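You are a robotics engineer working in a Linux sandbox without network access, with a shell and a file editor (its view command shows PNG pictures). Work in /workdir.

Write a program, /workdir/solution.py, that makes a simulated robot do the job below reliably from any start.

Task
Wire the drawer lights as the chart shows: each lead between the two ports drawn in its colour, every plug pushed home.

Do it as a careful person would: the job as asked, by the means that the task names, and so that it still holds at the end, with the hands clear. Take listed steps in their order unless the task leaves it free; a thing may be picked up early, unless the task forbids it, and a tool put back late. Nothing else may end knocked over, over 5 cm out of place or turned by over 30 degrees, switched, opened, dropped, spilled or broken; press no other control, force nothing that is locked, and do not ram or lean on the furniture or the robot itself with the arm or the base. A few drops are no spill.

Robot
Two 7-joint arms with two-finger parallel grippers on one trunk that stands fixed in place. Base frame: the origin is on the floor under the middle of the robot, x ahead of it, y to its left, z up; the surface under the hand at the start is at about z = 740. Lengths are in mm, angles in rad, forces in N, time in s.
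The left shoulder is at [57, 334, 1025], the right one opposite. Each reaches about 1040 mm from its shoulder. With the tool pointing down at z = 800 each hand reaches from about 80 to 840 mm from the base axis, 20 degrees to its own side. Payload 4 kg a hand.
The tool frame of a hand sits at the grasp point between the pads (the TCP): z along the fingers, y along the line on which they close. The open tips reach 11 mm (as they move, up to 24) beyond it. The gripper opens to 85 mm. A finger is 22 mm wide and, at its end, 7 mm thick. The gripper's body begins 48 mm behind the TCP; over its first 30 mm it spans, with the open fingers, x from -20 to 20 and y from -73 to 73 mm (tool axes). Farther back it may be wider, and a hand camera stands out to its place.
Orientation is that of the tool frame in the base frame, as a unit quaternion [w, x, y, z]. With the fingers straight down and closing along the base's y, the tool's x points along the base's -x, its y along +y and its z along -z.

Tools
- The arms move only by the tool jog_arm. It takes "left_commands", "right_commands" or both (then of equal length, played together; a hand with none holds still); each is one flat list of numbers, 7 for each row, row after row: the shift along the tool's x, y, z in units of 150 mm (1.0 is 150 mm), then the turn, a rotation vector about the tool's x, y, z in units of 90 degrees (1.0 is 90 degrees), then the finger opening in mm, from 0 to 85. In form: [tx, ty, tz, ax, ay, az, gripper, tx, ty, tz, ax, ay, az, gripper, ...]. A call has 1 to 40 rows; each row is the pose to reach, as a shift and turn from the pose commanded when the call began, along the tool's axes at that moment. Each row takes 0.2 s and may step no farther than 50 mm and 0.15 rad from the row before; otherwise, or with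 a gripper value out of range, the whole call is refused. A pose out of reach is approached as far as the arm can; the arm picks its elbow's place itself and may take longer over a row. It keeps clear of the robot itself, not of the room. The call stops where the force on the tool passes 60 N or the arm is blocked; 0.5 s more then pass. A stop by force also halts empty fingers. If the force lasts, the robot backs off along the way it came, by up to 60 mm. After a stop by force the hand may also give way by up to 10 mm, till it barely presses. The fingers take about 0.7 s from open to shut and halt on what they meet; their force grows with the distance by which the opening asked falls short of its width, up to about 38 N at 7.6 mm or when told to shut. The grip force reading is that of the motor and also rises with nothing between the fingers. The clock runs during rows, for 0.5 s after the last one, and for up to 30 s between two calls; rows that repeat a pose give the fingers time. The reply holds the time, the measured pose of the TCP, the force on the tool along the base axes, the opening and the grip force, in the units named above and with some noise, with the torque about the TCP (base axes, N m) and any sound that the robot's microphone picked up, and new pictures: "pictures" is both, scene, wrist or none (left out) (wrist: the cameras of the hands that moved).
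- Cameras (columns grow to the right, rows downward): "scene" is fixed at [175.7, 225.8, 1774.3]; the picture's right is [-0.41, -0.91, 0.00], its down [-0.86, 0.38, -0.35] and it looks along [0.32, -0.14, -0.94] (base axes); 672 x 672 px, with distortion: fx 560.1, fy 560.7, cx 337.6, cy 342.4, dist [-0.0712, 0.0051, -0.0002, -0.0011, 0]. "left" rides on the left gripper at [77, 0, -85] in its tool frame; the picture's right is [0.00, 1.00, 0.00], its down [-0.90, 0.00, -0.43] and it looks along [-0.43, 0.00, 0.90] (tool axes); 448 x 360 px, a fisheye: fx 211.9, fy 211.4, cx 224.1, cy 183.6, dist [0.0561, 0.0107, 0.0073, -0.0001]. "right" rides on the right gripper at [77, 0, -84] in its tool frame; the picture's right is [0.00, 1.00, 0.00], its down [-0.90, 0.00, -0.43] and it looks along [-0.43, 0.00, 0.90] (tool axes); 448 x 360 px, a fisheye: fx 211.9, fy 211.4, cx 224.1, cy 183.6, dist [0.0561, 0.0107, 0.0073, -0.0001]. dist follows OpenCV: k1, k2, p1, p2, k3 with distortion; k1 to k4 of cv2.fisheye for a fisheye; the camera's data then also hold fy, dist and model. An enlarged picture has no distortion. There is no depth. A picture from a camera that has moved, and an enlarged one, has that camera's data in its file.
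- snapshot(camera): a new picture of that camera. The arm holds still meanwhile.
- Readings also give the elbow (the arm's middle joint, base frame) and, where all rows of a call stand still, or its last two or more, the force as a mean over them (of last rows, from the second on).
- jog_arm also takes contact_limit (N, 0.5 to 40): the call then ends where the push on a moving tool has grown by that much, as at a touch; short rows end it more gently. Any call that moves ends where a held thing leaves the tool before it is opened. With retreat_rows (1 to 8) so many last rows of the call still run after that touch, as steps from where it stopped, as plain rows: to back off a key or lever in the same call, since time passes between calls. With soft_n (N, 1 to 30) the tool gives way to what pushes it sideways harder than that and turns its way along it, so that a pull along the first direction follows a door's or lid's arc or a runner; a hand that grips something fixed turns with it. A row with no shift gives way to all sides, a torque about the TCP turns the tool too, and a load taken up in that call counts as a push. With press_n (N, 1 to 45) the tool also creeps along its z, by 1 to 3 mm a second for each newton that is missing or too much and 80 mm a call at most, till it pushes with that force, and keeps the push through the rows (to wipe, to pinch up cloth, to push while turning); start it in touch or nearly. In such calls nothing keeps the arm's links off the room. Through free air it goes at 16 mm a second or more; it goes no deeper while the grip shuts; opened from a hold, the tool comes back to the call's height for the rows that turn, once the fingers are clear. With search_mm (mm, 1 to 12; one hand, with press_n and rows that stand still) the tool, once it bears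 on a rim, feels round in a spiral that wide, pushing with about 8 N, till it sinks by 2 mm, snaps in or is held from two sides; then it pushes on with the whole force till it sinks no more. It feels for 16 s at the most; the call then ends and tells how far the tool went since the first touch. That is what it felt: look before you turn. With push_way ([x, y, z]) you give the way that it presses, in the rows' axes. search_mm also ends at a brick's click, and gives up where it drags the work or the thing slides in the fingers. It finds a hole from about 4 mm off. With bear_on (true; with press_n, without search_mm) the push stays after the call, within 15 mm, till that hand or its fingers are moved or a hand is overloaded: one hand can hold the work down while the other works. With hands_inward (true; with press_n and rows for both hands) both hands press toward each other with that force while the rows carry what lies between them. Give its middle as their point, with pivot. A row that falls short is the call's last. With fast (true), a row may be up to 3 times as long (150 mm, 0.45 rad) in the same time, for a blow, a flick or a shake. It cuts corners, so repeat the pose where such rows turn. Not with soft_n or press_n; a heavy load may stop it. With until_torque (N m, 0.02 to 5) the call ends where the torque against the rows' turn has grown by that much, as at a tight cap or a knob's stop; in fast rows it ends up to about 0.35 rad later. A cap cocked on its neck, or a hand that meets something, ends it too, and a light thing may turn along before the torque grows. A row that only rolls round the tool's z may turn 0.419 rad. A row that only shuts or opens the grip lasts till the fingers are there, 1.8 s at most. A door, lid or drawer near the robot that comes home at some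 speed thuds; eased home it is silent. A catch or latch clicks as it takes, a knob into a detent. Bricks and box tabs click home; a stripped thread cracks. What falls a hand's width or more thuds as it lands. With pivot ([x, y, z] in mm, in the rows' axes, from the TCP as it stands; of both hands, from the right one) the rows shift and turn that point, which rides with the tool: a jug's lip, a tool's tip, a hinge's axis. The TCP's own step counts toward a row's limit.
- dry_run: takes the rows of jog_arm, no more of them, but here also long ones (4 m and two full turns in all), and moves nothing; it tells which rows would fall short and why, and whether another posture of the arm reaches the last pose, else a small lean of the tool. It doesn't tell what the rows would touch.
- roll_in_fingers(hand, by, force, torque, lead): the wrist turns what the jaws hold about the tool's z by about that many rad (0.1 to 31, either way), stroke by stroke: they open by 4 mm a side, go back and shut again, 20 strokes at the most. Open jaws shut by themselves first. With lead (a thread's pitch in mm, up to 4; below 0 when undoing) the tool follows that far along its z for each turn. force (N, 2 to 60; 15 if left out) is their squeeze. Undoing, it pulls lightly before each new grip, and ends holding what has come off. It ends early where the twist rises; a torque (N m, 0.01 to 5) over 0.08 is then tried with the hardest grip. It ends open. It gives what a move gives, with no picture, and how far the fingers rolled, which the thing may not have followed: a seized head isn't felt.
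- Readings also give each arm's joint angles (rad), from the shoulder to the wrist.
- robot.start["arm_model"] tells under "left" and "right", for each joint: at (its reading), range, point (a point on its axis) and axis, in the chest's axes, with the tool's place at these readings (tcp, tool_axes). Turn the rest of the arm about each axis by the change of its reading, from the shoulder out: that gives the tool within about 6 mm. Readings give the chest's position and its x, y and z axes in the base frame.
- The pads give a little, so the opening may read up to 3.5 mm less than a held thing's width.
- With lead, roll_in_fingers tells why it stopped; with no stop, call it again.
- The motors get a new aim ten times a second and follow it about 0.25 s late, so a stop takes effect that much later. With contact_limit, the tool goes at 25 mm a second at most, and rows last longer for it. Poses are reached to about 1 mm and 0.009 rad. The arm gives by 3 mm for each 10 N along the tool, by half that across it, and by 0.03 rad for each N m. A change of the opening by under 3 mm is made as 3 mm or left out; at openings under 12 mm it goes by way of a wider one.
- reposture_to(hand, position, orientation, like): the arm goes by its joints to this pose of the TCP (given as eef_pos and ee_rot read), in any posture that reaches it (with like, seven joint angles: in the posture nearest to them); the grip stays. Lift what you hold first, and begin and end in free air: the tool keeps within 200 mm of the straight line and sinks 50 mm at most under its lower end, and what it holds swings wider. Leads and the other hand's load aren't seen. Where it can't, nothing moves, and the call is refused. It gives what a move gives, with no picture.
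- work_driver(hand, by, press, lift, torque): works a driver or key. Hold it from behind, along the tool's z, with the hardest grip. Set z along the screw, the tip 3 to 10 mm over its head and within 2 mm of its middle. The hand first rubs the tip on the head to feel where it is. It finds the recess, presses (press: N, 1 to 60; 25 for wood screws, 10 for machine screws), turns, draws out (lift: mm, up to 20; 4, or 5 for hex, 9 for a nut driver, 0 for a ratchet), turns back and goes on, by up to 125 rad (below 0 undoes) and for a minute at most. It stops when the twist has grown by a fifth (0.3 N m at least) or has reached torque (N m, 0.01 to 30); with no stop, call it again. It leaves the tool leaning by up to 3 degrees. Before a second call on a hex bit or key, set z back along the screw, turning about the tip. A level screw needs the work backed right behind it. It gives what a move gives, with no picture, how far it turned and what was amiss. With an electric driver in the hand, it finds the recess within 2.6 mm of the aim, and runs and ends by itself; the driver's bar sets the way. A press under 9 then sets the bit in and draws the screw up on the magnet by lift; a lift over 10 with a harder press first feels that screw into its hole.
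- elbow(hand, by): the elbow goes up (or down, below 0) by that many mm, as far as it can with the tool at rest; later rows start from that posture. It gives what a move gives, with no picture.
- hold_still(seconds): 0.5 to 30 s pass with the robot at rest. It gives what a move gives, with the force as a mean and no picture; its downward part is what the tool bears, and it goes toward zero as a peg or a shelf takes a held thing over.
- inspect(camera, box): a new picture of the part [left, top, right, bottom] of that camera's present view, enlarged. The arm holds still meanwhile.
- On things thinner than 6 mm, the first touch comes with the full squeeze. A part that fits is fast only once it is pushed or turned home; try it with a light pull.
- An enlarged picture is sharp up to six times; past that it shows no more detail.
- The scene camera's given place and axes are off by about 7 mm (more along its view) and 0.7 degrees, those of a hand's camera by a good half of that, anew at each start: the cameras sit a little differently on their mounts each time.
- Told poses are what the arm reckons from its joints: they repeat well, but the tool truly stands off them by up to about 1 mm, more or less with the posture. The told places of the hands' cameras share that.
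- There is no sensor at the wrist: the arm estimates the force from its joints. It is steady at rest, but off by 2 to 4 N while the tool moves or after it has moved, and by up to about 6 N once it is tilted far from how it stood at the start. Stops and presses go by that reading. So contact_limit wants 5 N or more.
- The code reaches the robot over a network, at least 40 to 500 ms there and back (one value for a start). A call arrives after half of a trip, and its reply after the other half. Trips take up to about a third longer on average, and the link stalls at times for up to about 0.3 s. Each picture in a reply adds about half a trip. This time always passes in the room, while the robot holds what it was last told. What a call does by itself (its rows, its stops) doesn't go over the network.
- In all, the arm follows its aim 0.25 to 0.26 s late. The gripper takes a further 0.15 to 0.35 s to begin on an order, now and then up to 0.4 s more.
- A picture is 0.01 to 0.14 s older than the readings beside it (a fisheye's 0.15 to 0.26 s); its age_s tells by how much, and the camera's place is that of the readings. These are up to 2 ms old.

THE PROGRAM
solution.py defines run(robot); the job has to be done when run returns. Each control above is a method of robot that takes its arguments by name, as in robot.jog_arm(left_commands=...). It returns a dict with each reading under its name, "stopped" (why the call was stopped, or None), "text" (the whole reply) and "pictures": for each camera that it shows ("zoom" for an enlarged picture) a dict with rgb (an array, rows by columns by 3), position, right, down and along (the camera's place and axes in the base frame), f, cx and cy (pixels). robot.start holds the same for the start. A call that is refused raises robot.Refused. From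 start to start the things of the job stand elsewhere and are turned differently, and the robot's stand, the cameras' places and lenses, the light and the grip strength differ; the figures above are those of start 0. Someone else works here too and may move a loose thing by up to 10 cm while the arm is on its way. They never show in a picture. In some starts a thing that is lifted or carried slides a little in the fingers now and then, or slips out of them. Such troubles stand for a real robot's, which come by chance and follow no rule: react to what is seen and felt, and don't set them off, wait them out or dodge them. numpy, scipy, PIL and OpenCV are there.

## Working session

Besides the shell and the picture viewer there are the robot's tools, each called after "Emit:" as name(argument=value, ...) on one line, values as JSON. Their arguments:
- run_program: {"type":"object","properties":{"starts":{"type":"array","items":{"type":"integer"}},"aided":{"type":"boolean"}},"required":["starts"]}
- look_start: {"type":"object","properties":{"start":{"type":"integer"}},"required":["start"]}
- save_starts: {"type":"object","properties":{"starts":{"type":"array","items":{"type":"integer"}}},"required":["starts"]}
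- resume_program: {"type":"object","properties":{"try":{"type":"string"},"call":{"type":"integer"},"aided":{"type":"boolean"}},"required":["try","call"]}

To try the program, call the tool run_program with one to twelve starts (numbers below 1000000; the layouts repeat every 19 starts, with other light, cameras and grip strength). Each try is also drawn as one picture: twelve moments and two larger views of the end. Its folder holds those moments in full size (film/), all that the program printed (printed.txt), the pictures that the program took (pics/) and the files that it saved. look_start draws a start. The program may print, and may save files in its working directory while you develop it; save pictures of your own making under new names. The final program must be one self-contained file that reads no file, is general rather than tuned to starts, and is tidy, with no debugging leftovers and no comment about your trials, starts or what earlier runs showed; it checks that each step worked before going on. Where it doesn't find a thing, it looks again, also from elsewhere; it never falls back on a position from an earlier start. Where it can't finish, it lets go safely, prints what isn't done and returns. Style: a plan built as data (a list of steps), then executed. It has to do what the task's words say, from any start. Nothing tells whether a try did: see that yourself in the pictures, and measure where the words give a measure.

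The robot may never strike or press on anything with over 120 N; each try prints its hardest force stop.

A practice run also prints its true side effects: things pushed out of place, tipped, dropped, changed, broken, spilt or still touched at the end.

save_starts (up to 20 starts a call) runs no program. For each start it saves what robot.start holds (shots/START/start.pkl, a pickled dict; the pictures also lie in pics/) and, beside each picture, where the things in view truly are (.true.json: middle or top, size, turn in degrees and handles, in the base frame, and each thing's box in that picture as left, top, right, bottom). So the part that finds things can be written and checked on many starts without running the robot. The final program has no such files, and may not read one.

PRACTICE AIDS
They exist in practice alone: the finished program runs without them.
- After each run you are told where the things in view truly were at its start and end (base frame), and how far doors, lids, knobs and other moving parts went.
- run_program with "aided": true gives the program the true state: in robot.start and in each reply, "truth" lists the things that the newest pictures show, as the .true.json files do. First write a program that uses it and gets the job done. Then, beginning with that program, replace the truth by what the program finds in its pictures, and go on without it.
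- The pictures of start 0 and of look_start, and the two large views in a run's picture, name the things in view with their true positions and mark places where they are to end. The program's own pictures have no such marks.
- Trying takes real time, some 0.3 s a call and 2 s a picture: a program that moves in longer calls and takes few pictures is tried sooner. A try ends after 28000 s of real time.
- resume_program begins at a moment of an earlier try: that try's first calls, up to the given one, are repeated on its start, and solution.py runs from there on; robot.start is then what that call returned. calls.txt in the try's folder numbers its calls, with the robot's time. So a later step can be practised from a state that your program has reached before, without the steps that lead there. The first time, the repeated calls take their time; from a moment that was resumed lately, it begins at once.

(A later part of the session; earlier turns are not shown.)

```bash
cd /workdir && sed -n 1,420p solution.py
```

```text
"""Wire the drawer lights as the chart shows.

The hand cameras are calibrated on the ports of the rail, the chart is read, and a plan (a list of
steps) is made from it.  For each lead, the loose leads that it would trap are put aside.  It is then
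hoisted clear of the others by one plug and let down before its ports.  Each of its plugs is measured
in the fingers, aimed at its port, pushed home and checked.  At the end every port is checked again.

Lengths are in mm, forces in N and angles in degrees.
"""
import contextlib
import functools
import itertools
from collections import Counter, namedtuple

import cv2
import numpy as np
from scipy import ndimage
from scipy.optimize import least_squares
from scipy.spatial import KDTree
from scipy.spatial.transform import Rotation

UP = np.array([0.0, 0.0, 1.0])
TABLE_Z = 740.0
PORT_HEIGHT = 34.0                    # of the ports over the table
RING_RADIUS = 7.7                     # a port is a dark hole in a pale ring
BOARD_EDGE, TABLE_DEPTH = 10.0, 335.0    # how far before the ports the rail's board and the table end
TABLE_END = 185.0                     # the table goes on at least this far beyond the outer ports
LOOP = 195.0                          # a wired lead hangs over the table up to this far before the ports
BARREL, PIN_TIP, TAIL_END = 13.1, 21.6, -23.6    # a plug, along its axis from the middle of its barrel
BARREL_RADIUS = 6.35


class Trouble(Exception):
    """A step did not work; it may be tried again."""


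# ---------------------------------------------------------------- geometry

def unit(v):
    return v / np.linalg.norm(v, axis=-1, keepdims=True)


def wrap(angle):
    return (angle + 180.0) % 360.0 - 180.0


def heading(yaw, rise=0.0):
    """The direction that is turned left from x by yaw and climbs by rise."""
    yaw, rise = np.radians([yaw, rise])
    return np.array([np.cos(yaw) * np.cos(rise), np.sin(yaw) * np.cos(rise), np.sin(rise)])


def yaw_of(v):
    return float(np.degrees(np.arctan2(v[1], v[0])))


def rise_of(v):
    return float(np.degrees(np.arctan2(v[2], np.hypot(v[0], v[1]))))


def count_near(points, others, distance):
    """How many of the points lie within that distance of one of the others."""
    return int(np.sum(KDTree(others).query(points)[0] < distance)) if len(points) and len(others) else 0


@functools.lru_cache(maxsize=4096)
def tool_axes(yaw, pitch, roll):
    return Rotation.from_euler("ZXY", [yaw, roll, -pitch], degrees=True).as_matrix() @ np.diag([-1.0, 1.0, -1.0])


class Pose(namedtuple("Pose", "at yaw pitch roll", defaults=(0.0, 0.0, 0.0))):
    """A pose of the tool.  With no angles the fingers point down and the camera looks along x;
    pitch swings the fingertips forward, roll swings them to the left."""

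    @property
    def axes(self):
        return tool_axes(self.yaw, self.pitch, self.roll)

    def shifted(self, by):
        return self._replace(at=self.at + by)

    def at_height(self, z):
        return self._replace(at=np.array([self.at[0], self.at[1], z]))

    def toward(self, other, part):
        return Pose(*(a + part * (b - a) for a, b in zip(self, other)))

    def putting(self, point, where):
        """The same orientation, placed so that a point of the tool frame lies at where."""
        return self._replace(at=np.asarray(where, float) - self.axes @ point)


def read_pose(position, quaternion):
    w, x, y, z = quaternion
    axes = Rotation.from_quat([x, y, z, w]).as_matrix() @ np.diag([-1.0, 1.0, -1.0])
    yaw, roll, pitch = Rotation.from_matrix(axes).as_euler("ZXY", degrees=True)
    return Pose(np.array(position, float), yaw, -pitch, roll)


class View:
    """An enlarged picture and its pinhole camera, corrected by the error of the camera's mount."""

    def __init__(self, picture, mount):
        self.picture = picture
        self.rgb = picture["rgb"]
        told = np.array([picture["right"], picture["down"], picture["along"]], float).T
        self.at = np.array(picture["position"], float) + told @ mount[:3]
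        self.axes = told @ Rotation.from_rotvec(mount[3:], degrees=True).as_matrix()
        self.f = picture["f"]
        self.middle = np.array([picture["cx"], picture["cy"]]) - 0.5

    def project(self, points):
        local = (points - self.at) @ self.axes
        return self.middle + self.f * local[..., :2] / np.maximum(local[..., 2:], 1e-3)

    def rays(self, pixels):
        flat = (np.asarray(pixels, float) - self.middle) / self.f
        return unit(np.concatenate([flat, np.ones_like(flat[..., :1])], axis=-1) @ self.axes.T)

    def on_plane(self, pixels, point, normal):
        rays = self.rays(pixels)
        return self.at + rays * (((point - self.at) @ normal) / (rays @ normal))[..., None]

    def sees(self, points):
        pixels = self.project(points)
        return np.all((pixels >= 0) & (pixels <= np.array(self.rgb.shape[1::-1]) - 1), axis=-1)

    def sees_past_fingers(self, points):
        local = (points - self.at) @ self.axes
        return self.sees(points) & (local[..., 1] < 0.09 * local[..., 2])

    def sample(self, image, points):
        """The values of an image of this view at a two-dimensional array of points in space."""
        pixels = self.project(points).astype(np.float32)
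        return cv2.remap(image, pixels[..., 0], pixels[..., 1], cv2.INTER_LINEAR,
                         borderMode=cv2.BORDER_REPLICATE)


# ---------------------------------------------------------------- the arms

class Arm:
    """One arm with its gripper and its camera."""

    WRIST = 310.0                  # from the TCP back to the middle of the wrist
    REACH = (265.0, 700.0)         # comfortable distances from the shoulder to the wrist

    def __init__(self, robot, name):
        self.robot, self.name = robot, name
        self.side = 1.0 if name == "left" else -1.0
        self.reply = robot.start
        self.aim = read_pose(self.reading("eef_pos"), self.reading("ee_rot"))
        self.grip = 85.0
        self.heard = ""
        self.mount = np.zeros(6)
        self.home = Pose(np.array([400.0, self.side * 400.0, TABLE_Z + 300.0]))
        self.shoulder = np.array(robot.start["chest position"]) + robot.start["arm_model"][name]["point"][1]
        self.lens = robot.start["pictures"][name]
        lens_axes = np.array([self.lens["right"], self.lens["down"], self.lens["along"]]).T
        self.camera_at = (self.lens["position"] - self.aim.at) @ self.aim.axes
        self.camera_axes = self.aim.axes.T @ lens_axes

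    def note(self, reply):
        self.reply = reply
        self.heard += "".join(line for line in reply["text"].splitlines() if line.startswith("heard"))

    def reading(self, what):
        return self.reply[f"{self.name}_{what}"]

    @property
    def pose(self):
        pose = read_pose(self.reading("eef_pos"), self.reading("ee_rot"))
        return pose._replace(yaw=self.aim.yaw + wrap(pose.yaw - self.aim.yaw))

    def overreach(self, pose):
        """By how far a pose lies outside the arm's comfortable reach."""
        span = np.linalg.norm(pose.at - self.WRIST * pose.axes[:, 2] - self.shoulder)
        return max(0.0, self.REACH[0] - span, span - self.REACH[1])

    def leaning(self, pose):
        """The pose with the least lean away from the shoulder that brings it within reach."""
        away = pose.at - self.shoulder
        ahead, left = unit(np.array([away @ heading(pose.yaw), away @ heading(pose.yaw + 90.0)]))
        poses = [pose._replace(pitch=lean * ahead, roll=lean * left) for lean in range(0, 33, 8)]
        return min(poses, key=self.overreach)

    def commands(self, poses):
        """The rows for these poses.  They count from the pose last commanded."""
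        axes, rows = self.aim.axes, []
        for pose in poses:
            turn = Rotation.from_matrix(axes.T @ pose.axes).as_rotvec(degrees=True)
            rows += [*((pose.at - self.aim.at) @ axes / 150.0), *(turn / 90.0), self.grip]
        return {f"{self.name}_commands": [float(value) for value in rows]}

    def rows_through(self, stations, step, turn_step=8.0):
        rows, last = [], self.aim
        for pose in stations:
            turn = sum(abs(a - b) for a, b in zip(last[1:], pose[1:]))
            count = int(np.ceil(max(np.linalg.norm(pose.at - last.at) / step, turn / turn_step, 1)))
            rows += [last.toward(pose, (k + 1) / count) for k in range(count)]
            last = pose
        return rows

    def can_reach(self, *stations):
        reply = self.robot.dry_run(**self.commands(self.rows_through(stations, 150.0, 45.0)))
        return "fall short" not in reply["text"]

    def jog(self, poses, **options):
        """Run these rows and tell whether they ran to their end."""
        for first in range(0, len(poses), 40):
            rows = poses[first:first + 40]
            self.note(self.robot.jog_arm(**self.commands(rows), **options))
            self.aim = rows[-1]
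            if self.reply["stopped"]:
                self.aim = rows[len(rows) // 2]
                self.aim = self.pose
                return False
        return True

    def move(self, *stations, step=45.0, grip=None, **options):
        """Go through the stations and make sure that the last one is reached."""
        self.grip = self.grip if grip is None else grip
        goal = stations[-1]
        for way in (stations, [goal]):
            if not self.jog(self.rows_through(way, step) + [goal], **options):
                raise Trouble(self.reply["stopped"].partition(";")[0])
            pose = self.pose
            gap, turn = np.linalg.norm(pose.at - goal.at), Rotation.from_matrix(pose.axes.T @ goal.axes).magnitude()
            if gap < 4.0 and turn < 0.04:
                self.aim = goal.toward(pose, 0.3)
                return
            self.aim = pose
            if np.linalg.norm(self.reading("contact_force")) > 8.0:
                break
        raise Trouble(f"the {self.name} arm fell short of {np.round(goal.at)}")

    def feel_along(self, stations, limit, step=15.0):
        """Go through the stations as far as nothing holds the tool back.  Tells whether nothing did."""
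        free = self.jog(self.rows_through(stations, step), contact_limit=limit)
        self.aim = self.pose
        return free

    def settle(self, pose, point=np.zeros(3), **options):
        """Move to a pose and trim it, until this point of the tool is where it should be."""
        for _ in range(3):
            self.move(pose, **options)
            self.aim = self.pose
            if np.linalg.norm(self.aim.at - pose.at + (self.aim.axes - pose.axes) @ point) < 0.45:
                return

        self.grip = opening
        self.jog([self.aim] * 3)
        return self.reading("opening")

    def route(self, pose, over=TABLE_Z + 120.0):
        """The stations on the way to a pose, over the things on the table."""
        if np.linalg.norm((pose.at - self.aim.at)[:2]) < 15.0 and abs(pose.yaw - self.aim.yaw) < 15.0:
            return [pose]
        return [end.at_height(over) for end in (self.aim, pose) if end.at[2] < over] + [pose]

    def travel(self, pose, over=TABLE_Z + 120.0, grip=None):
        self.move(*self.route(pose, over), grip=grip)

    def park(self):
        if np.linalg.norm(self.aim.at - self.home.at) > 10.0:
            self.travel(self.home)

    def take_working_posture(self):
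        """Turn the wrist over, so that the tool can swivel far to both sides.  That is done with
        the tool nearly in line with the forearm, where it hardly moves the hand."""
        for pitch, x in ((32.0, 500.0), (40.0, 540.0), (25.0, 460.0), (36.0, 560.0)):
            pose = Pose(np.array([x, self.side * 300.0, TABLE_Z + 220.0]), pitch=pitch)
            self.travel(pose)
            qx, qy, qz, qw = Rotation.from_matrix(pose.axes).as_quat()
            try:
                self.reply = self.robot.reposture_to(
                    hand=self.name, position=[float(v) for v in pose.at], orientation=[qw, qx, qy, qz],
                    like=[self.side * 0.5, 0.25, self.side * 0.5, 2.2, self.side * 2.4, -0.3, self.side * 0.7])
            except self.robot.Refused:
                continue
            self.aim = self.pose
            self.travel(self.home)
            joints = self.reading("joint angles")
            if joints[1] > 0.0 > joints[5] and self.side * joints[4] > 0.0:
                return
        self.travel(self.home)

    def facing(self, target, distance, pose, dip=0.0):
        """The pose with that orientation from which the camera sees the target at that distance,
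        dip degrees under the middle of its picture."""
        sight = self.camera_axes @ np.array([0.0, np.sin(np.radians(dip)), np.cos(np.radians(dip))])
        return pose.putting(self.camera_at + self.mount_shift + distance * sight, target)

    @property
    def mount_shift(self):
        return self.camera_axes @ self.mount[:3]

    def zoom(self, box):
        self.note(self.robot.hold_still(seconds=0.7))
        picture = self.robot.inspect(camera=self.name, box=[float(v) for v in box])["pictures"]["zoom"]
        return View(picture, self.mount)

    def zoom_ahead(self, left, top, right, bottom):
        """An enlarged picture of a box whose sides are given from the middle of the lens."""
        x, y = self.lens["cx"], self.lens["cy"]
        return self.zoom([x + left, max(y + top, 0.0), x + right, y + bottom])

    def look_at(self, target, radius):
        """An enlarged picture of what lies within the radius round the target."""
        pose, lens = self.pose, self.lens
        x, y, z = ((target - pose.at) @ pose.axes - self.camera_at - self.mount_shift) @ self.camera_axes
        angle = np.arctan2(np.hypot(x, y), z)
        bent = angle * (1.0 + sum(k * angle ** (2 * n + 2) for n, k in enumerate(lens["dist"])))
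        middle = np.array([lens["cx"], lens["cy"]]) + lens["f"] * bent * unit(np.array([x, y]) + 1e-9)
        half = max(37.0, lens["f"] * np.arctan2(radius, np.linalg.norm([x, y, z])))
        size = np.array(lens["rgb"].shape[1::-1]) - 1.0
        middle = np.clip(middle, 20.0, size - 20.0)
        return self.zoom([*np.maximum(middle - half, 0.0), *np.minimum(middle + half, size)])


# ---------------------------------------------------------------- the rail and its ports

def circle(radius, count, across):
    angles = np.linspace(0.0, 2.0 * np.pi, count, endpoint=False)[:, None]
    return radius * (np.cos(angles) * across + np.sin(angles) * UP)


def hole_middle(view, grey, near, inward):
    """The middle of the dark hole close to a point, in the upright plane through that point."""
    across = np.cross(UP, inward)
    u, v = np.meshgrid(np.arange(-5.0, 5.01, 0.125), np.arange(-5.0, 5.01, 0.125))
    radius = np.hypot(u, v)
    for _ in range(4):
        patch = view.sample(grey, near + u[..., None] * across + v[..., None] * UP)
        dark, pale = np.median(patch[radius < 1.5]), np.median(patch[(radius > 4.4) & (radius < 5.0)])
        weight = np.clip(2.0 * (pale - patch) / max(pale - dark, 1.0) - 0.5, 0.0, 1.0) * (radius < 5.0) + 1e-6
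        near = near + across * np.average(u, weights=weight) + UP * np.average(v, weights=weight)
    return near


def port_likeness(view, grey, points, inward):
    """For each point, up to 1: how cleanly a dark hole in a pale ring shows there."""
    across = np.cross(UP, inward)
    hole = view.sample(grey, points[:, None] + np.vstack([circle(r, 8, across) for r in (0.6, 1.5)]))
    ring = view.sample(grey, points[:, None] + np.vstack([circle(r, 16, across) for r in (4.9, 6.2)]))
    contrast = ring.mean(axis=1) - hole.mean(axis=1)
    margin = np.percentile(ring, 6, axis=1) - hole.max(axis=1)
    whole = view.sees(points[:, None] + circle(RING_RADIUS, 8, across)).all(axis=1)
    return margin / np.maximum(contrast, 1.0) * (contrast > 0.25 * ring.mean(axis=1) + 5.0) * whole


def find_ports(view, inward):
    """The ports in a picture, placed as if they were at their usual height."""
    grey = cv2.GaussianBlur(view.rgb.astype(np.float32).mean(axis=2), (0, 0), 0.6)
    spots = []
    for size in (1.2, 2.0, 3.3, 5.5, 9.0):
        dip = cv2.GaussianBlur(grey, (0, 0), 1.8 * size) - cv2.GaussianBlur(grey, (0, 0), size)
        spots.append(np.argwhere((dip == ndimage.maximum_filter(dip, int(3 * size) | 1)) & (dip > 3.0))[:, ::-1])
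    spots = np.vstack(spots)
    spots = spots[view.rays(spots)[:, 2] < -0.2]
    if not len(spots):
        return []
    points = view.on_plane(spots, (TABLE_Z + PORT_HEIGHT) * UP, UP)
    ports = []
    for point in points[port_likeness(view, grey, points, inward) > 0.2]:
        if all(np.linalg.norm(point - port) > 8.0 for port in ports):
            point = hole_middle(view, grey, point, inward)
            if port_likeness(view, grey, point[None], inward)[0] > 0.6:
                ports.append(point)
    return ports


class Port(namedtuple("Port", "at colour seen")):
    """A port, the colour that the chart gives it, and where each hand's camera places it."""

    def place_for(self, arm):
        return self.seen.get(arm.name, self.at)


class Rail:
    """The line on which the ports lie.  Places are given as (before, along): how far before the
    ports' faces, and how far to the left."""

    def __init__(self, points):
        points = np.array(points)
        self.origin = points.mean(axis=0)
        self.yaw = -np.degrees(np.arctan(np.polyfit(points[:, 1], points[:, 0], 1)[0]))
        self.inward, self.leftward = heading(self.yaw), heading(self.yaw + 90.0)
        self.table = self.origin[2] - PORT_HEIGHT
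        self.ports = []           # from left to right
        self.wired = set()        # numbers of the ports that hold their plug

    def before(self, point):
        return (self.origin - point) @ self.inward

    def along(self, point):
        return point @ self.leftward

    def place(self, before, along, height):
        """The point at that place and that height over the table."""
        point = self.origin - before * self.inward + (along - self.along(self.origin)) * self.leftward
        return point + (height - PORT_HEIGHT) * UP

    def numbers_of(self, colour):
        return [number for number, port in enumerate(self.ports) if port.colour == colour]

    def anchors_of(self, colour):
        """The ports in which a lead is plugged already."""
        return [self.ports[number].at for number in self.numbers_of(colour) if number in self.wired]

    def span_of(self, colour):
        """How far along the rail the right and the left port of a lead lie."""
        return sorted(self.along(self.ports[number].at) for number in self.numbers_of(colour))

    def covered(self, points, colours, margin=0.0):
        """How many of these leads, once they are wired, hang over each point."""
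        return sum((self.along(points) > right - 25.0 - margin) & (self.along(points) < left + 25.0 + margin)
                   & (self.before(points) < LOOP + margin) for right, left in map(self.span_of, colours))

    def outside(self, points, margin=0.0):
```

View /workdir/runs/038_start1930/film.png

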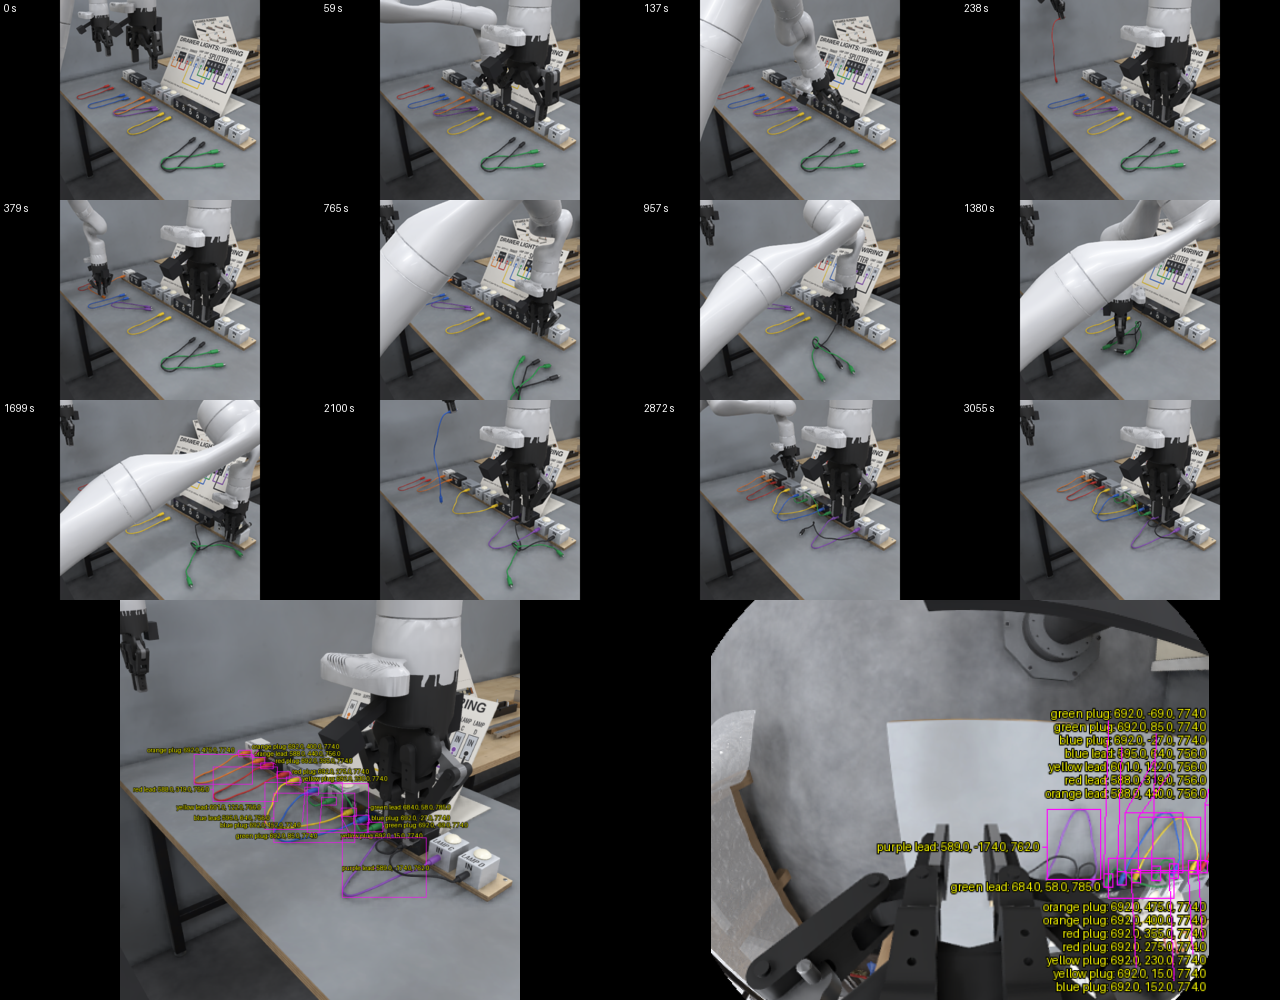

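View /workdir/runs/038_start1949/film.png

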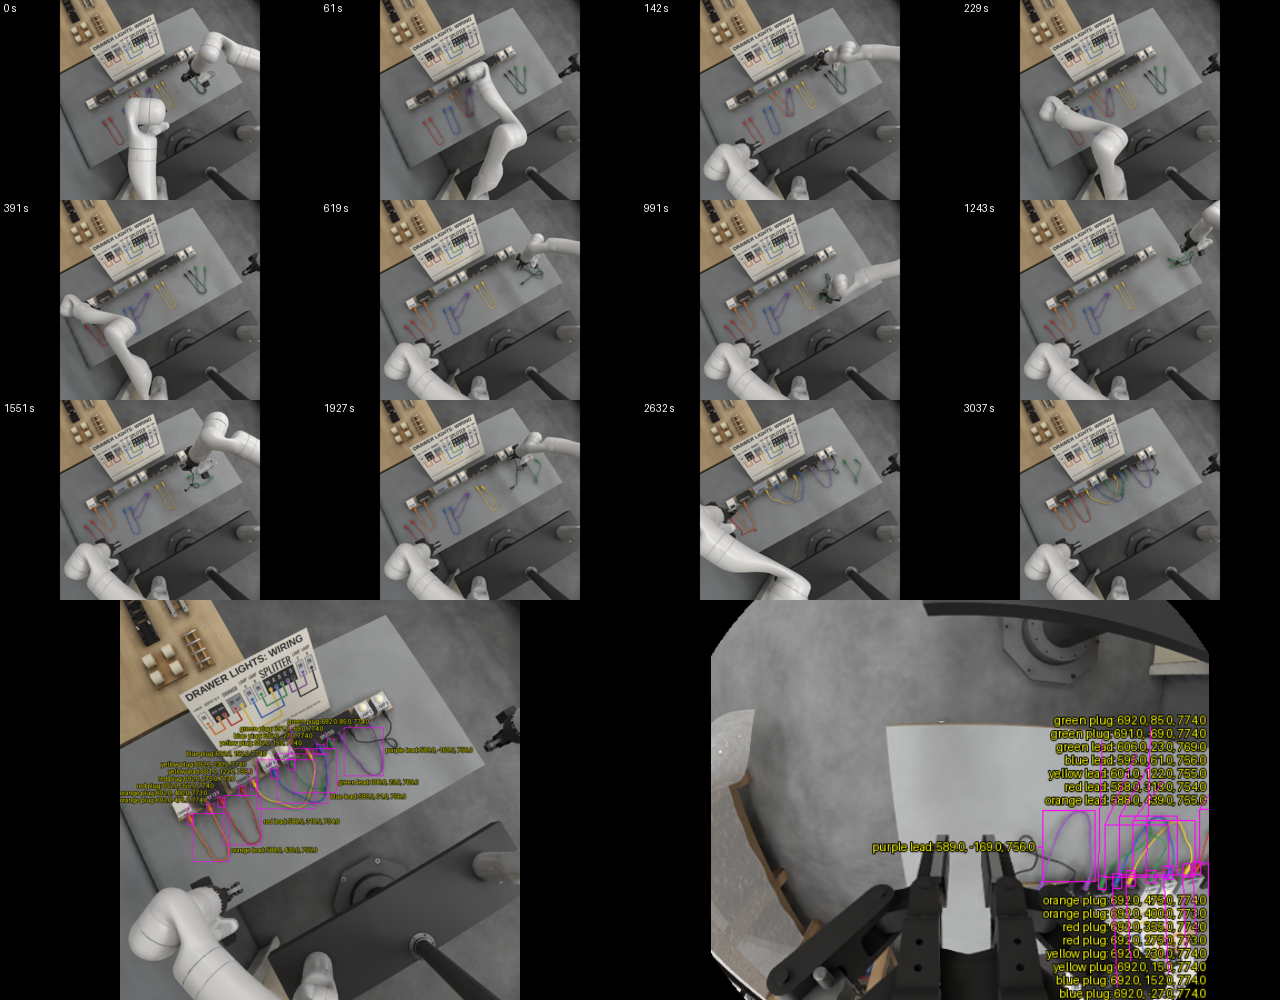

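```bash
cd /workdir && sed -n 420,900p solution.py
```

```text
    def outside(self, points, margin=0.0):
        """By how far each point misses the bare table before the rail, less a margin all round."""
        misses = [BOARD_EDGE - self.before(points), self.before(points) - TABLE_DEPTH]
        if self.ports:
            left, right = (self.along(self.ports[number].at) for number in (0, -1))
            misses += [self.along(points) - left - TABLE_END, right - TABLE_END - self.along(points)]
        return np.maximum(np.max(misses, axis=0) + margin, 0.0)

    def grid(self, nearest, farthest):
        """Places for a plug on the table, between these distances before the rail."""
        left, right = (self.along(self.ports[number].at) for number in (0, -1))
        return np.array([self.place(before, along, BARREL_RADIUS) for before in range(nearest, farthest + 1, 21)
                         for along in np.arange(right - 150.0, left + 100.0, 20.0)])

    def cramps(self, spot, yaw):
        """Whether a hand that reaches down to the table there would meet a device or a wired plug."""
        forward, left = heading(yaw), heading(yaw + 90.0)
        stubs = [self.ports[n].at - out * self.inward - spot for n in self.wired for out in range(0, 51, 5)]
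        return (self.before(spot) < 4.0 + 18.0 * abs(forward @ self.inward) + 52.0 * abs(left @ self.inward)
                or any(abs(stub @ forward) < 16.0 and abs(stub @ left) < 26.0 for stub in stubs))


def longest_row(points, tolerance):
    """The most points that lie on one line across the robot's front."""
    best = []
    for a, b in itertools.combinations(points, 2):
        if abs(a[1] - b[1]) > max(30.0, 3.0 * abs(a[0] - b[0])):
            normal = unit(np.cross(UP, b - a))
            row = [p for p in points if abs((p - a) @ normal) < tolerance]
            best = max(best, row, key=len)
    return best


def glimpse_rail(arm):
    """Find the rail roughly, from afar."""
    for x, y, height in ((400, 170, 200), (500, 120, 170), (330, 100, 200), (500, 270, 170), (580, 170, 200)):
        arm.travel(Pose(np.array([x, arm.side * y, TABLE_Z + height]), pitch=15.0))
        row = longest_row(find_ports(arm.zoom_ahead(-90, -44, 90, 136), heading(0.0)), 4.0)
        if len(row) >= 3:
            return Rail(row)
    raise Trouble("the rail of ports was not found")


def adjust(sightings, guesses, port_z=None):
    """Bundle adjustment: the error of the camera's mount and the places of the ports."""
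    def misfit(x):
        places, out = x[6:].reshape(-1, 3), [x[:3] / 20.0, x[3:6] / 2.0]
        for picture, numbers, pixels in sightings:
            view = View(picture, x[:6])
            scale = np.linalg.norm(places[numbers] - view.at, axis=1, keepdims=True) / view.f
            out.append(((view.project(places[numbers]) - pixels) * scale).ravel())
        return np.concatenate(out + [0.3 * (places[:, 2] - (port_z or np.median(places[:, 2])))])

    fit = least_squares(misfit, np.concatenate([np.zeros(6), np.ravel(guesses)]), loss="soft_l1", f_scale=0.3)
    return fit.x[:6], fit.x[6:].reshape(-1, 3)


def survey_rail(arm, stride):
    """Look along the rail as far as the arm reaches.  Returns the sightings and the ports' rough places."""
    rail = glimpse_rail(arm)
    arm.mount = np.zeros(6)
    sightings, guesses = [], []

    def station(along, yaw=0.0, pitch=15.0, distance=190.0):
        return arm.facing(rail.place(0.0, along, PORT_HEIGHT), distance, Pose(None, rail.yaw + yaw, pitch))

    def observe(pose, half):
        arm.travel(pose, over=TABLE_Z + 100.0)
        view = arm.zoom_ahead(-half, -half, half, half)
        seen = [p for p in find_ports(view, rail.inward) if abs(rail.before(p)) < 30.0]
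        numbers = []
        for point in seen:
            gaps = [abs(rail.along(point - guess)) for guess in guesses] + [18.0]
            numbers.append(int(np.argmin(gaps)))
            if numbers[-1] == len(guesses):
                guesses.append(point)
        if seen:
            sightings.append((view.picture, numbers, view.project(np.array(seen))))
        return seen

    centre = rail.along(rail.origin)
    for way in (arm.side, -arm.side):
        along = centre if way == arm.side else centre + way * stride
        while arm.side * along > -130.0 and not arm.overreach(station(along, pitch=22.0)):
            seen = observe(station(along, pitch=22.0 if arm.overreach(station(along)) else 15.0), 125)
            row = longest_row(guesses, 8.0)
            if len(row) >= 3:
                rail = Rail(row)
            if not any(way * (rail.along(p) - along) > 10.0 for p in seen):
                break
            along += way * stride
    if len(guesses) < 3:
        raise Trouble(f"the {arm.name} camera lost the rail of ports")
    middle = min((rail.along(g) for g in guesses), key=lambda along: abs(along - arm.side * 130.0))
    for yaw, pitch, distance in ((30, 25, 170), (30, 2, 200), (-30, 2, 200), (-30, 25, 170), (0, 28, 240)):
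        observe(station(middle, yaw, pitch, distance), 90)
    return sightings, guesses


def calibrate(arm, sightings, guesses, port_z=None):
    """Set the arm's camera right and return the ports that it saw more than once."""
    arm.mount, places = adjust(sightings, guesses, port_z)
    counts = Counter(number for _, numbers, _ in sightings for number in numbers)
    ports = longest_row([place for number, place in enumerate(places) if counts[number] > 1], 3.0)
    if len(ports) < 3:
        raise Trouble(f"the {arm.name} camera saw too few ports")
    return ports

# ---------------------------------------------------------------- colours and the chart

HUES = {"red": 2.0, "orange": 22.0, "yellow": 46.0, "green": 134.0, "blue": 221.0, "purple": 276.0}
COLOURS = [*HUES, "black"]


def disc(width):
    return cv2.getStructuringElement(cv2.MORPH_ELLIPSE, (width, width))


def balanced(rgb):
    """The picture scaled so that its grey background is (1, 1, 1)."""
    image = rgb.astype(np.float32) + 1.0
    pixels = image[::4, ::4].reshape(-1, 3)
    level = pixels.max(axis=1)
    grey = pixels.min(axis=1) > 0.62 * level
    grey &= level >= np.percentile(level[grey], 45) if grey.any() else True
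    return image / (np.median(pixels[grey], axis=0) if grey.any() else np.float32(128.0))


def colour_strengths(image):
    """For each colour, how strongly each pixel of a balanced picture shows it (about 0.5 in full)."""
    hue = cv2.cvtColor(image, cv2.COLOR_RGB2HSV)[..., 0]
    chroma = image.max(axis=2) - image.min(axis=2)
    vivid = chroma / (image.max(axis=2) + 0.12)
    gaps = np.array([np.abs(wrap(hue - value)) for value in HUES.values()])
    nearest = gaps.argmin(axis=0)
    strengths = {colour: vivid * (nearest == n) * (gaps[n] < 30.0) for n, colour in enumerate(HUES)}
    strengths["black"] = -0.5 * np.log(image.max(axis=2) + 2.0 * np.maximum(chroma - 0.1, 0.0) + 0.05)
    return strengths


def colour_shares(image, width):
    """For each colour, the share (0 to 1) of each pixel that it covers.  Black counts only where it is at most
    width pixels across and much darker than its surroundings, and not in the shadow of another colour."""
    strengths, shares = colour_strengths(image), {}
    for colour in HUES:
        strong = strengths[colour][strengths[colour] > 0.2]
        full = max(np.percentile(strong, 85), 0.36) if len(strong) > 50 else 0.5
        shares[colour] = np.clip((strengths[colour] / full - 0.45) / 0.3, 0.0, 1.0)
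    around = cv2.morphologyEx(np.maximum(strengths["black"], -0.03), cv2.MORPH_OPEN, disc(width))
    dark = cv2.morphologyEx(strengths["black"] - around, cv2.MORPH_CLOSE, disc(7))
    full = np.maximum(cv2.dilate(cv2.blur(dark, (7, 7)), disc(21)), 0.33)
    coloured = cv2.dilate(np.max(list(shares.values()), axis=0), disc(7))
    shares["black"] = np.clip((dark / full - 0.5) / 0.25, 0.0, 1.0) * (1.0 - coloured)
    return shares


def chart_order(view):
    """The colours of the chart's ports from left to right; none if it cannot be read.  Just below the
    drawn devices a line across the sheet meets every lead twice; the longest order that many lines show wins."""
    image = cv2.GaussianBlur(view.rgb.astype(np.float32) + 1.0, (0, 0), 0.5)
    ground = cv2.morphologyEx(cv2.GaussianBlur(image, (0, 0), 0.8), cv2.MORPH_CLOSE, disc(11))
    level = ground.min(axis=2) * (ground.min(axis=2) > 0.65 * ground.max(axis=2))
    inked = image / ground
    strengths = colour_strengths(inked)
    ink = np.where(inked.max(axis=2) < 0.6, len(COLOURS), 0).astype(np.uint8)
    for number, colour in enumerate(HUES):
        ink[(strengths[colour] > 0.2) & (np.ptp(inked, axis=2) > 0.16)] = number + 1
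    ink[level < 0.7 * np.percentile(level, 92)] = 255
    votes = {count: Counter() for count in range(2 * len(COLOURS), 2, -2)}
    for angle in range(-24, 25, 2):
        turn = cv2.getRotationMatrix2D((ink.shape[1] / 2, ink.shape[0] / 2), angle, 1.0)
        for row in cv2.warpAffine(ink, turn, ink.shape[::-1], flags=cv2.INTER_NEAREST):
            runs = [list(run) for marked, run in itertools.groupby(row.tolist(), bool) if marked]
            strokes = [255 if len(run) > 10 else max(set(run), key=run.count) for run in runs if len(run) > 1]
            for count, tally in votes.items():
                for order in (strokes[first:first + count] for first in range(len(strokes) - count + 1)):
                    if 255 not in order and all(order.count(number) == 2 for number in order):
                        tally[tuple(COLOURS[number - 1] for number in reversed(order))] += 1
    for tally in votes.values():
        (order, most), (_, next_most) = [*tally.most_common(2), ((), 0), ((), 0)][:2]
        if most >= 8:
            return order if most >= 3 * next_most else ()
    return ()

# ---------------------------------------------------------------- plugs in pictures


class Plug(namedtuple("Plug", "colour at axis")):
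    """The middle of a plug's barrel and the way its pin points."""

    @property
    def tip(self):
        return self.at + PIN_TIP * self.axis

    @property
    def yaw(self):
        return yaw_of(self.axis)

    def into(self, pose):
        """The plug in the frame of the tool."""
        return self._replace(at=(self.at - pose.at) @ pose.axes, axis=self.axis @ pose.axes)

    def out_of(self, pose):
        """A plug given in the frame of the tool, in the base frame."""
        return self._replace(at=pose.at + pose.axes @ self.at, axis=pose.axes @ self.axis)


class TableMap:
    """A picture laid flat on the table at 1 mm a pixel: rows run along yaw, columns to its left."""

    def __init__(self, view, rail, middle, yaw, length, width):
        self.view, self.yaw = view, yaw
        ahead, aside = np.mgrid[-length:length + 1, -width:width + 1].astype(float)
        self.points = middle + ahead[..., None] * heading(yaw) + aside[..., None] * heading(yaw + 90.0)
        shrink = view.f / np.linalg.norm(middle - view.at)
        image = cv2.GaussianBlur(balanced(view.rgb), (0, 0), max(0.3, 0.3 * shrink))
        self.seen = view.sees_past_fingers(self.points)
        bare = self.seen & (rail.outside(self.points) <= 0.0)
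        flat = np.where(bare[..., None], view.sample(image, self.points), np.float32(1.0))
        self.shares = {colour: share.astype(np.float32) for colour, share in colour_shares(flat, 31).items()}

    def holds(self, points):
        """Whether each of these points lies in the seen part of the map."""
        offset = points - self.points[0, 0]
        cells = [offset @ heading(self.yaw + turn) for turn in (0.0, 90.0)]
        return ndimage.map_coordinates(self.seen, cells, order=0)

    def shows(self, point):
        return self.holds(point + 24.0 * np.array([heading(turn) for turn in range(0, 360, 45)])).all()

    def seeming_place(self, point):
        """Where a point above the table shows on the map."""
        return self.view.on_plane(self.view.project(point), self.points[0, 0], UP)

    def cable_places(self, colour):
        """Places at which a cable of this colour runs alone and about straight, with its direction there."""
        share = cv2.GaussianBlur(self.shares[colour], (0, 0), 1.5)
        down, across = np.gradient(share)
        twice = ndimage.gaussian_filter((down + 1j * across) ** 2, 5.0)
        straight = np.abs(twice) > 0.85 * ndimage.gaussian_filter(down ** 2 + across ** 2, 5.0)
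        middle = (share > 0.55) & (share > 0.9 * ndimage.maximum_filter(share, 3))
        thin = cv2.blur(self.shares[colour], (13, 13)) < 0.5
        spots = np.argwhere(straight & middle & thin & ndimage.binary_erosion(self.seen, iterations=16))
        return [Plug(colour, self.points[r, c], heading(self.yaw + 90.0 + np.angle(twice[r, c], deg=True) / 2.0))
                for r, c in spots[np.unique(spots // 8, axis=0, return_index=True)[1]]]

    def near(self, plug):
        """For each pixel, how far it lies ahead of the plug's middle and how far beside its axis."""
        offset = self.points - plug.at
        return offset @ heading(plug.yaw), np.abs(offset @ heading(plug.yaw + 90.0))

    def cables_round(self, plug):
        """The share of each pixel that is covered by cables and plugs other than this plug and its shadow."""
        ahead, aside = self.near(plug)
        ends = (ahead > -50.0) & (ahead < PIN_TIP + 2.0) & (aside < 6.0)
        own = {colour: ends | (np.abs(ahead) < BARREL + margin + 1.0) & (aside < BARREL_RADIUS + margin)
               for colour, margin in ((plug.colour, 2.0), ("black", 6.5))}
        return np.max([share * ~own.get(colour, np.False_) for colour, share in self.shares.items()], axis=0)

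    def clutter(self, plug):
        """The area of cable that lies over the plug's barrel and the area under the fingers that take it."""
        ahead, aside = self.near(plug)
        cables = self.cables_round(plug)
        over = cables[(ahead > -17.0) & (ahead < 12.0) & (aside < BARREL_RADIUS - 0.5)].sum()
        return float(over), float(cables[(ahead > -17.0) & (ahead < 11.0) & (aside < 19.0)].sum())


def plug_pattern(angle):
    """Weights that answer to a plug on the map which points angle degrees left of the rows' way."""
    rows, columns = np.mgrid[-26:27, -26:27]
    c, s = np.cos(np.radians(angle)), np.sin(np.radians(angle))
    ahead, aside = rows * c + columns * s, np.abs(columns * c - rows * s)
    zones = ((1.0, (np.abs(ahead) < 12.5) & (aside < 5.5)),
             (-0.3, (np.abs(ahead) < 13.0) & (aside > 8.0) & (aside < 11.0)),
             (0.35, (ahead < -14.0) & (ahead > -24.0) & (aside < 2.6)),
             (-0.15, (ahead < -17.0) & (ahead > -24.0) & (aside > 5.5) & (aside < 8.0)),
             (-0.4, (ahead > 15.5) & (ahead < 22.0) & (aside < 5.5)))
    return sum(weight * zone / zone.sum() for weight, zone in zones).astype(np.float32)


PATTERNS = {angle: plug_pattern(angle) for angle in range(0, 360, 10)}


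def find_plugs(flat, colour, least=0.9):
    """The plugs of one colour on a map, the clearest first, each with its score."""
    share = flat.shares[colour]
    thick = cv2.blur(share, (9, 9)) > 0.6
    if not thick.any():
        return []
    rows, columns = np.nonzero(thick)
    window = np.s_[max(rows.min() - 35, 0):rows.max() + 36, max(columns.min() - 35, 0):columns.max() + 36]
    scores = np.array([cv2.filter2D(share[window], -1, pattern, borderType=cv2.BORDER_CONSTANT)
                       for pattern in PATTERNS.values()])
    best = scores.max(axis=0) * ndimage.binary_erosion(flat.seen[window], iterations=16, border_value=1)
    found = []
    while best.max() > least:
        spot = np.unravel_index(best.argmax(), best.shape)
        axis = heading(flat.yaw + list(PATTERNS)[scores[:, spot[0], spot[1]].argmax()])
        plug = Plug(colour, flat.points[window][spot], axis)
        found.append((plug, float(best.max())))
        offset = flat.points[window] - plug.at
        best[(np.abs(offset @ axis + 6.0) < 30.0) & (np.abs(offset @ np.cross(UP, axis)) < 10.0)] = 0.0
    return found


# Rows (along, radius, normal along, normal outward) on the surface of the barrel and of the tail.
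FLANK = [(along, BARREL_RADIUS, 0.0, 1.0) for along in np.arange(-11.0, 11.1, 2.0)]
TAIL = [(along, 2.75 + 0.136 * (along - TAIL_END), -0.135, 0.99) for along in np.arange(-22.5, -15.9, 0.8)]


def plug_outline(plug, eye, flanks=True):
    """Points on a plug's outline as seen from the eye, and the outward normal at each."""
    sight = unit(plug.at - eye)
    aside = unit(np.cross(plug.axis, sight))
    away = np.cross(aside, plug.axis)
    slant = (plug.axis @ sight) / (away @ sight)
    points, normals = [], []
    for along, radius, lean, out in FLANK * flanks + TAIL:
        ray = plug.at + along * plug.axis - eye
        cosine = np.clip((-lean * (plug.axis @ ray) - out * radius) / (out * (away @ ray)), -1.0, 1.0)
        for side in (-1.0, 1.0):
            radial = cosine * away + side * np.sqrt(1.0 - cosine ** 2) * aside
            points.append(plug.at + along * plug.axis + radius * radial)
            normals.append(lean * plug.axis + out * radial)
    for end, fillet in ((1.0, 1.2), (-1.0, 1.2)):
        half = -np.sign(end * slant)
        for angle in np.radians(np.arange(-66.0, 67.0, 6.0)):
            radial = half * np.cos(angle) * away + np.sin(angle) * aside
            if end < 0.0 and abs(np.sin(angle)) * BARREL_RADIUS < 4.6:
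                continue
            rim = plug.at + end * (BARREL - fillet) * plug.axis + (BARREL_RADIUS - fillet) * radial
            ray = unit(rim - eye)
            normal = unit(abs(radial @ ray) * end * plug.axis + abs(plug.axis @ ray) * radial)
            points.append(rim + fillet * normal)
            normals.append(normal)
    return np.array(points), np.array(normals)


def edge_offsets(view, strength, points, normals, reach):
    """How far out along each normal the colour ends, and how sure (0 to 1) that edge is."""
    steps = np.arange(-reach - 0.6, reach + 0.65, 0.1)
    lines = points[:, None] + steps[:, None] * normals[:, None]
    fall = -10.0 * ndimage.gaussian_filter1d(view.sample(strength, lines), 2.0, axis=1, order=1)[:, 6:-6]
    where = (fall * np.exp(-0.7 * (steps[6:-6] / reach) ** 2)).argmax(axis=1)
    steepness = fall[np.arange(len(points)), where]
    return steps[6:-6][where], np.clip((steepness - 0.05) / 0.12, 0.0, 1.0) * view.sees(points)


def fit_plug(guess, views, stiffness, flanks=True):
    """Fit the plug's outline to its edges in the views.  Stiffness weighs leaving the guess: shifts
    ahead, aside and up, then swings of the pin aside and up (mm at the tip).  Blur may make the
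    outline swell in each view.  Returns the plug and the share of its outline that was found."""
    aside = unit(np.cross(UP, guess.axis))
    frame = np.array([guess.axis, aside, np.cross(guess.axis, aside)])
    strengths = [cv2.GaussianBlur(colour_strengths(balanced(v.rgb))[guess.colour], (0, 0), 1.0) for v in views]
    stiffness = np.diag([*stiffness] + [1.0] * len(views))
    state, plug = np.zeros(len(stiffness)), guess
    for reach in (5.0, 4.0, 3.0, 2.0, 1.5, 1.0, 0.7, 0.7):
        slopes, offsets, weights = [], [], []
        for view, strength, swell in zip(views, strengths, np.eye(len(views))):
            points, normals = plug_outline(plug, view.at, flanks)
            offset, sure = edge_offsets(view, strength, points + (swell @ state[5:]) * normals, normals, reach)
            lever = ((points - plug.at) @ plug.axis / PIN_TIP)[:, None]
            swelling = np.tile(swell, (len(points), 1))
            slopes.append(np.hstack([normals @ frame.T, lever * (normals @ frame[1:].T), swelling]))
            offsets.append(offset)
            weights.append(sure)
        slopes, offsets, weights = np.vstack(slopes), np.concatenate(offsets), np.concatenate(weights)
        change, firm = np.zeros(len(state)), stiffness + np.diag([0.0] * 5 + [300.0 * (reach > 1.0)] * len(views))
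        for tolerance in (0.6, 0.25, 0.25, 0.25, 0.25):
            weighted = slopes.T * weights / (1.0 + ((offsets - slopes @ change) / (reach * tolerance)) ** 2)
            change = np.linalg.solve(weighted @ slopes + firm, weighted @ offsets - firm @ state)
        state = state + change
        plug = guess._replace(at=guess.at + state[:3] @ frame, axis=unit(guess.axis + state[3:5] @ frame[1:] / PIN_TIP))
    return plug, float(np.mean((weights > 0.3) & (np.abs(offsets - slopes @ change) < 0.4)))

# ---------------------------------------------------------------- handling one plug

FINGERTIP = 24.0          # how far the nearly shut fingers reach beyond the TCP
FINGERTIPS = np.array([0.0, 0.0, FINGERTIP])
NARROW = 20.0             # the opening with which the fingers go round a plug
EMPTY = 0.7               # shut fingers that read less than this hold nothing
GRIP_BACK = 3.0           # the fingers take the barrel this far behind its middle
LIFT = 80.0               # heights of the TCP over the table: at which a picked plug is measured,
CARRY = 130.0             # at which it passes over the wired leads,
LANDING = 320.0           # at which the other plug of its lead stands on the table,
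HOIST = 450.0             # and at which the whole lead hangs clear
SNAG = 12.0               # a pull that shows that a lead is caught
PIN = PIN_TIP - BARREL
GIVE = 0.55               # mm by which the arm gives for each N of a push
PUSHES = ((14.0, -5.0), (20.0, 1.2), (27.0, 1.5), (34.0, 3.0), (42.0, 3.0))    # force, least depth of the pin for it
AIMS = ((0, 1), (0, 2.8), (0, -0.8), (0, -2.6), (0, 4.6), (1.5, 1), (-1.5, 1))    # left of and over the hole

Grasp = namedtuple("Grasp", "arm yaw pitch roll")    # roll: the lean that the hand needs at the port


def grasp_pose(plug, grasp, table, clearance=1.3):
    """The pose that takes a plug from above, the fingertips this far over the table."""
    pose = Pose(None, grasp.yaw + wrap(2.0 * (plug.yaw - grasp.yaw)) / 2.0, grasp.pitch)
    corner = 11.0 * np.sin(np.radians(abs(grasp.pitch)))
    tip_z = max(table + clearance + corner, plug.at[2] - 6.0)
    spot = plug.at - GRIP_BACK * heading(plug.yaw)
    return pose.putting(FINGERTIPS, np.array([spot[0], spot[1], tip_z]))


def measure_loose(grasp, guess, rail):
    """Look at a loose plug from above, from two places.  Returns it and a map of its surroundings."""
    arm = grasp.arm
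    above = grasp_pose(guess, grasp, rail.table).shifted(100.0 * UP)
    sides = [above.shifted(way * heading(guess.yaw + 90.0)) for way in (55.0, -55.0)]
    arm.travel(min(sides, key=lambda pose: arm.overreach(pose) + 0.01 * abs(pose.at[1] - arm.shoulder[1] / 2.0)),
               grip=NARROW)
    first = arm.look_at(guess.at, 62.0)
    flat = TableMap(first, rail, guess.at, guess.yaw, 70, 70)
    found = [plug for plug, _ in find_plugs(flat, guess.colour, 0.8)
             if np.linalg.norm(plug.at - guess.at) < 25.0 and abs(wrap(plug.yaw - guess.yaw)) < 35.0]
    if not found:
        raise Trouble(f"no {guess.colour} plug lies where it was seen")
    plug = min(found, key=lambda plug: np.linalg.norm(plug.at - guess.at))
    plug, quality = fit_plug(plug, [first], [0.02, 0.02, 20.0, 0.02, 10.0])
    if quality < 0.4:
        raise Trouble(f"the {guess.colour} plug does not lie as it seemed")
    arm.move(grasp_pose(plug, grasp, rail.table).shifted(52.0 * UP))
    second = arm.look_at(plug.at, 36.0)
    plug, quality = fit_plug(plug, [first, second], [0.02, 0.02, 0.1, 0.02, 0.2])
    if plug.at[2] - rail.table - BARREL_RADIUS < 2.2 and abs(rise_of(plug.axis)) < 3.5:
        resting = Plug(plug.colour, np.array([*plug.at[:2], rail.table + BARREL_RADIUS]), heading(plug.yaw))
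        plug, quality = fit_plug(resting, [second], [0.02, 0.02, 1000.0, 0.02, 1000.0])
    if quality < 0.45 or not -2.0 < plug.at[2] - rail.table - BARREL_RADIUS < 35.0:
        raise Trouble(f"the {guess.colour} plug could not be measured")
    return plug, TableMap(first, rail, plug.at, plug.yaw, 70, 70)


def landing_place(flat, plug, rail):
    """How far ahead of their grip the fingers should come down, to comb a cable off the barrel."""
    ahead, aside = flat.near(plug)
    cables = flat.cables_round(plug)

    def cost(shift):
        under = np.abs(ahead + GRIP_BACK - shift) < 13.0
        cramped = rail.cramps(plug.at + (shift + 12.0 * (shift < 0.0) - GRIP_BACK) * plug.axis, plug.yaw)
        return (3.0 * cables[under & (aside < 10.0)].sum() + cables[under & (aside < 19.0)].sum()
                + 0.5 * abs(shift) + 30.0 * (shift < 0.0) + 1000.0 * cramped)

    return min(np.arange(-45.0, 40.0, 3.0), key=cost)


def pick(grasp, guess, rail):
    """Take a plug from the table and lift it.  Returns the plug in the frame of the tool."""
    arm = grasp.arm
    plug, flat = measure_loose(grasp, guess, rail)
    over, beside = flat.clutter(plug)
    pose = grasp_pose(plug, grasp, rail.table, 1.3 if beside < 12.0 else 4.3)
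    forward = heading(plug.yaw)
    crowded = over > 8.0 or beside > (50.0 if plug.colour == "black" else 150.0)
    shift = landing_place(flat, plug, rail) if crowded else 0.0
    landing = pose.shifted(shift * forward)
    arm.settle(landing.shifted(44.0 * UP), FINGERTIPS)
    arm.move(landing.shifted(16.0 * UP), step=5.0, contact_limit=9.0)
    arm.move(landing, step=3.0, contact_limit=9.0)
    if shift:
        arm.move(*([pose.shifted(12.0 * forward)] if shift < 0.0 else []), pose, step=4.0, contact_limit=9.0)
    held = plug.into(arm.pose)
    opening = arm.set_grip(0.0)
    if not grips_barrel(arm):
        arm.set_grip(NARROW + 4.0)
        raise Trouble(f"the fingers shut to {opening:.0f} mm, not on the {plug.colour} plug alone")
    held = Plug(plug.colour, held.at * [1.0, 0.0, 1.0], unit(held.axis * [1.0, 0.0, 1.0]))
    back = pose.shifted(2.0 * UP - (15.0 if over > 8.0 or rail.before(plug.tip) < 45.0 else 0.0) * forward)
    arm.move(back, back.at_height(rail.table + LIFT), step=5.0, contact_limit=SNAG)
    return measure_held(arm, held, arm.look_at(held.out_of(arm.pose).at, 36.0))


def grips_barrel(arm):
    return abs(arm.reading("opening") - 2.0 * BARREL_RADIUS) < 1.8


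def pinch_cable(grasp, hold, rail):
    """Take a cable where it runs over the table.  Seen along its length, its height does not matter."""
    arm = grasp.arm
    arm.travel(grasp_pose(hold, grasp, rail.table).shifted(70.0 * UP), grip=NARROW - 2.0)
```

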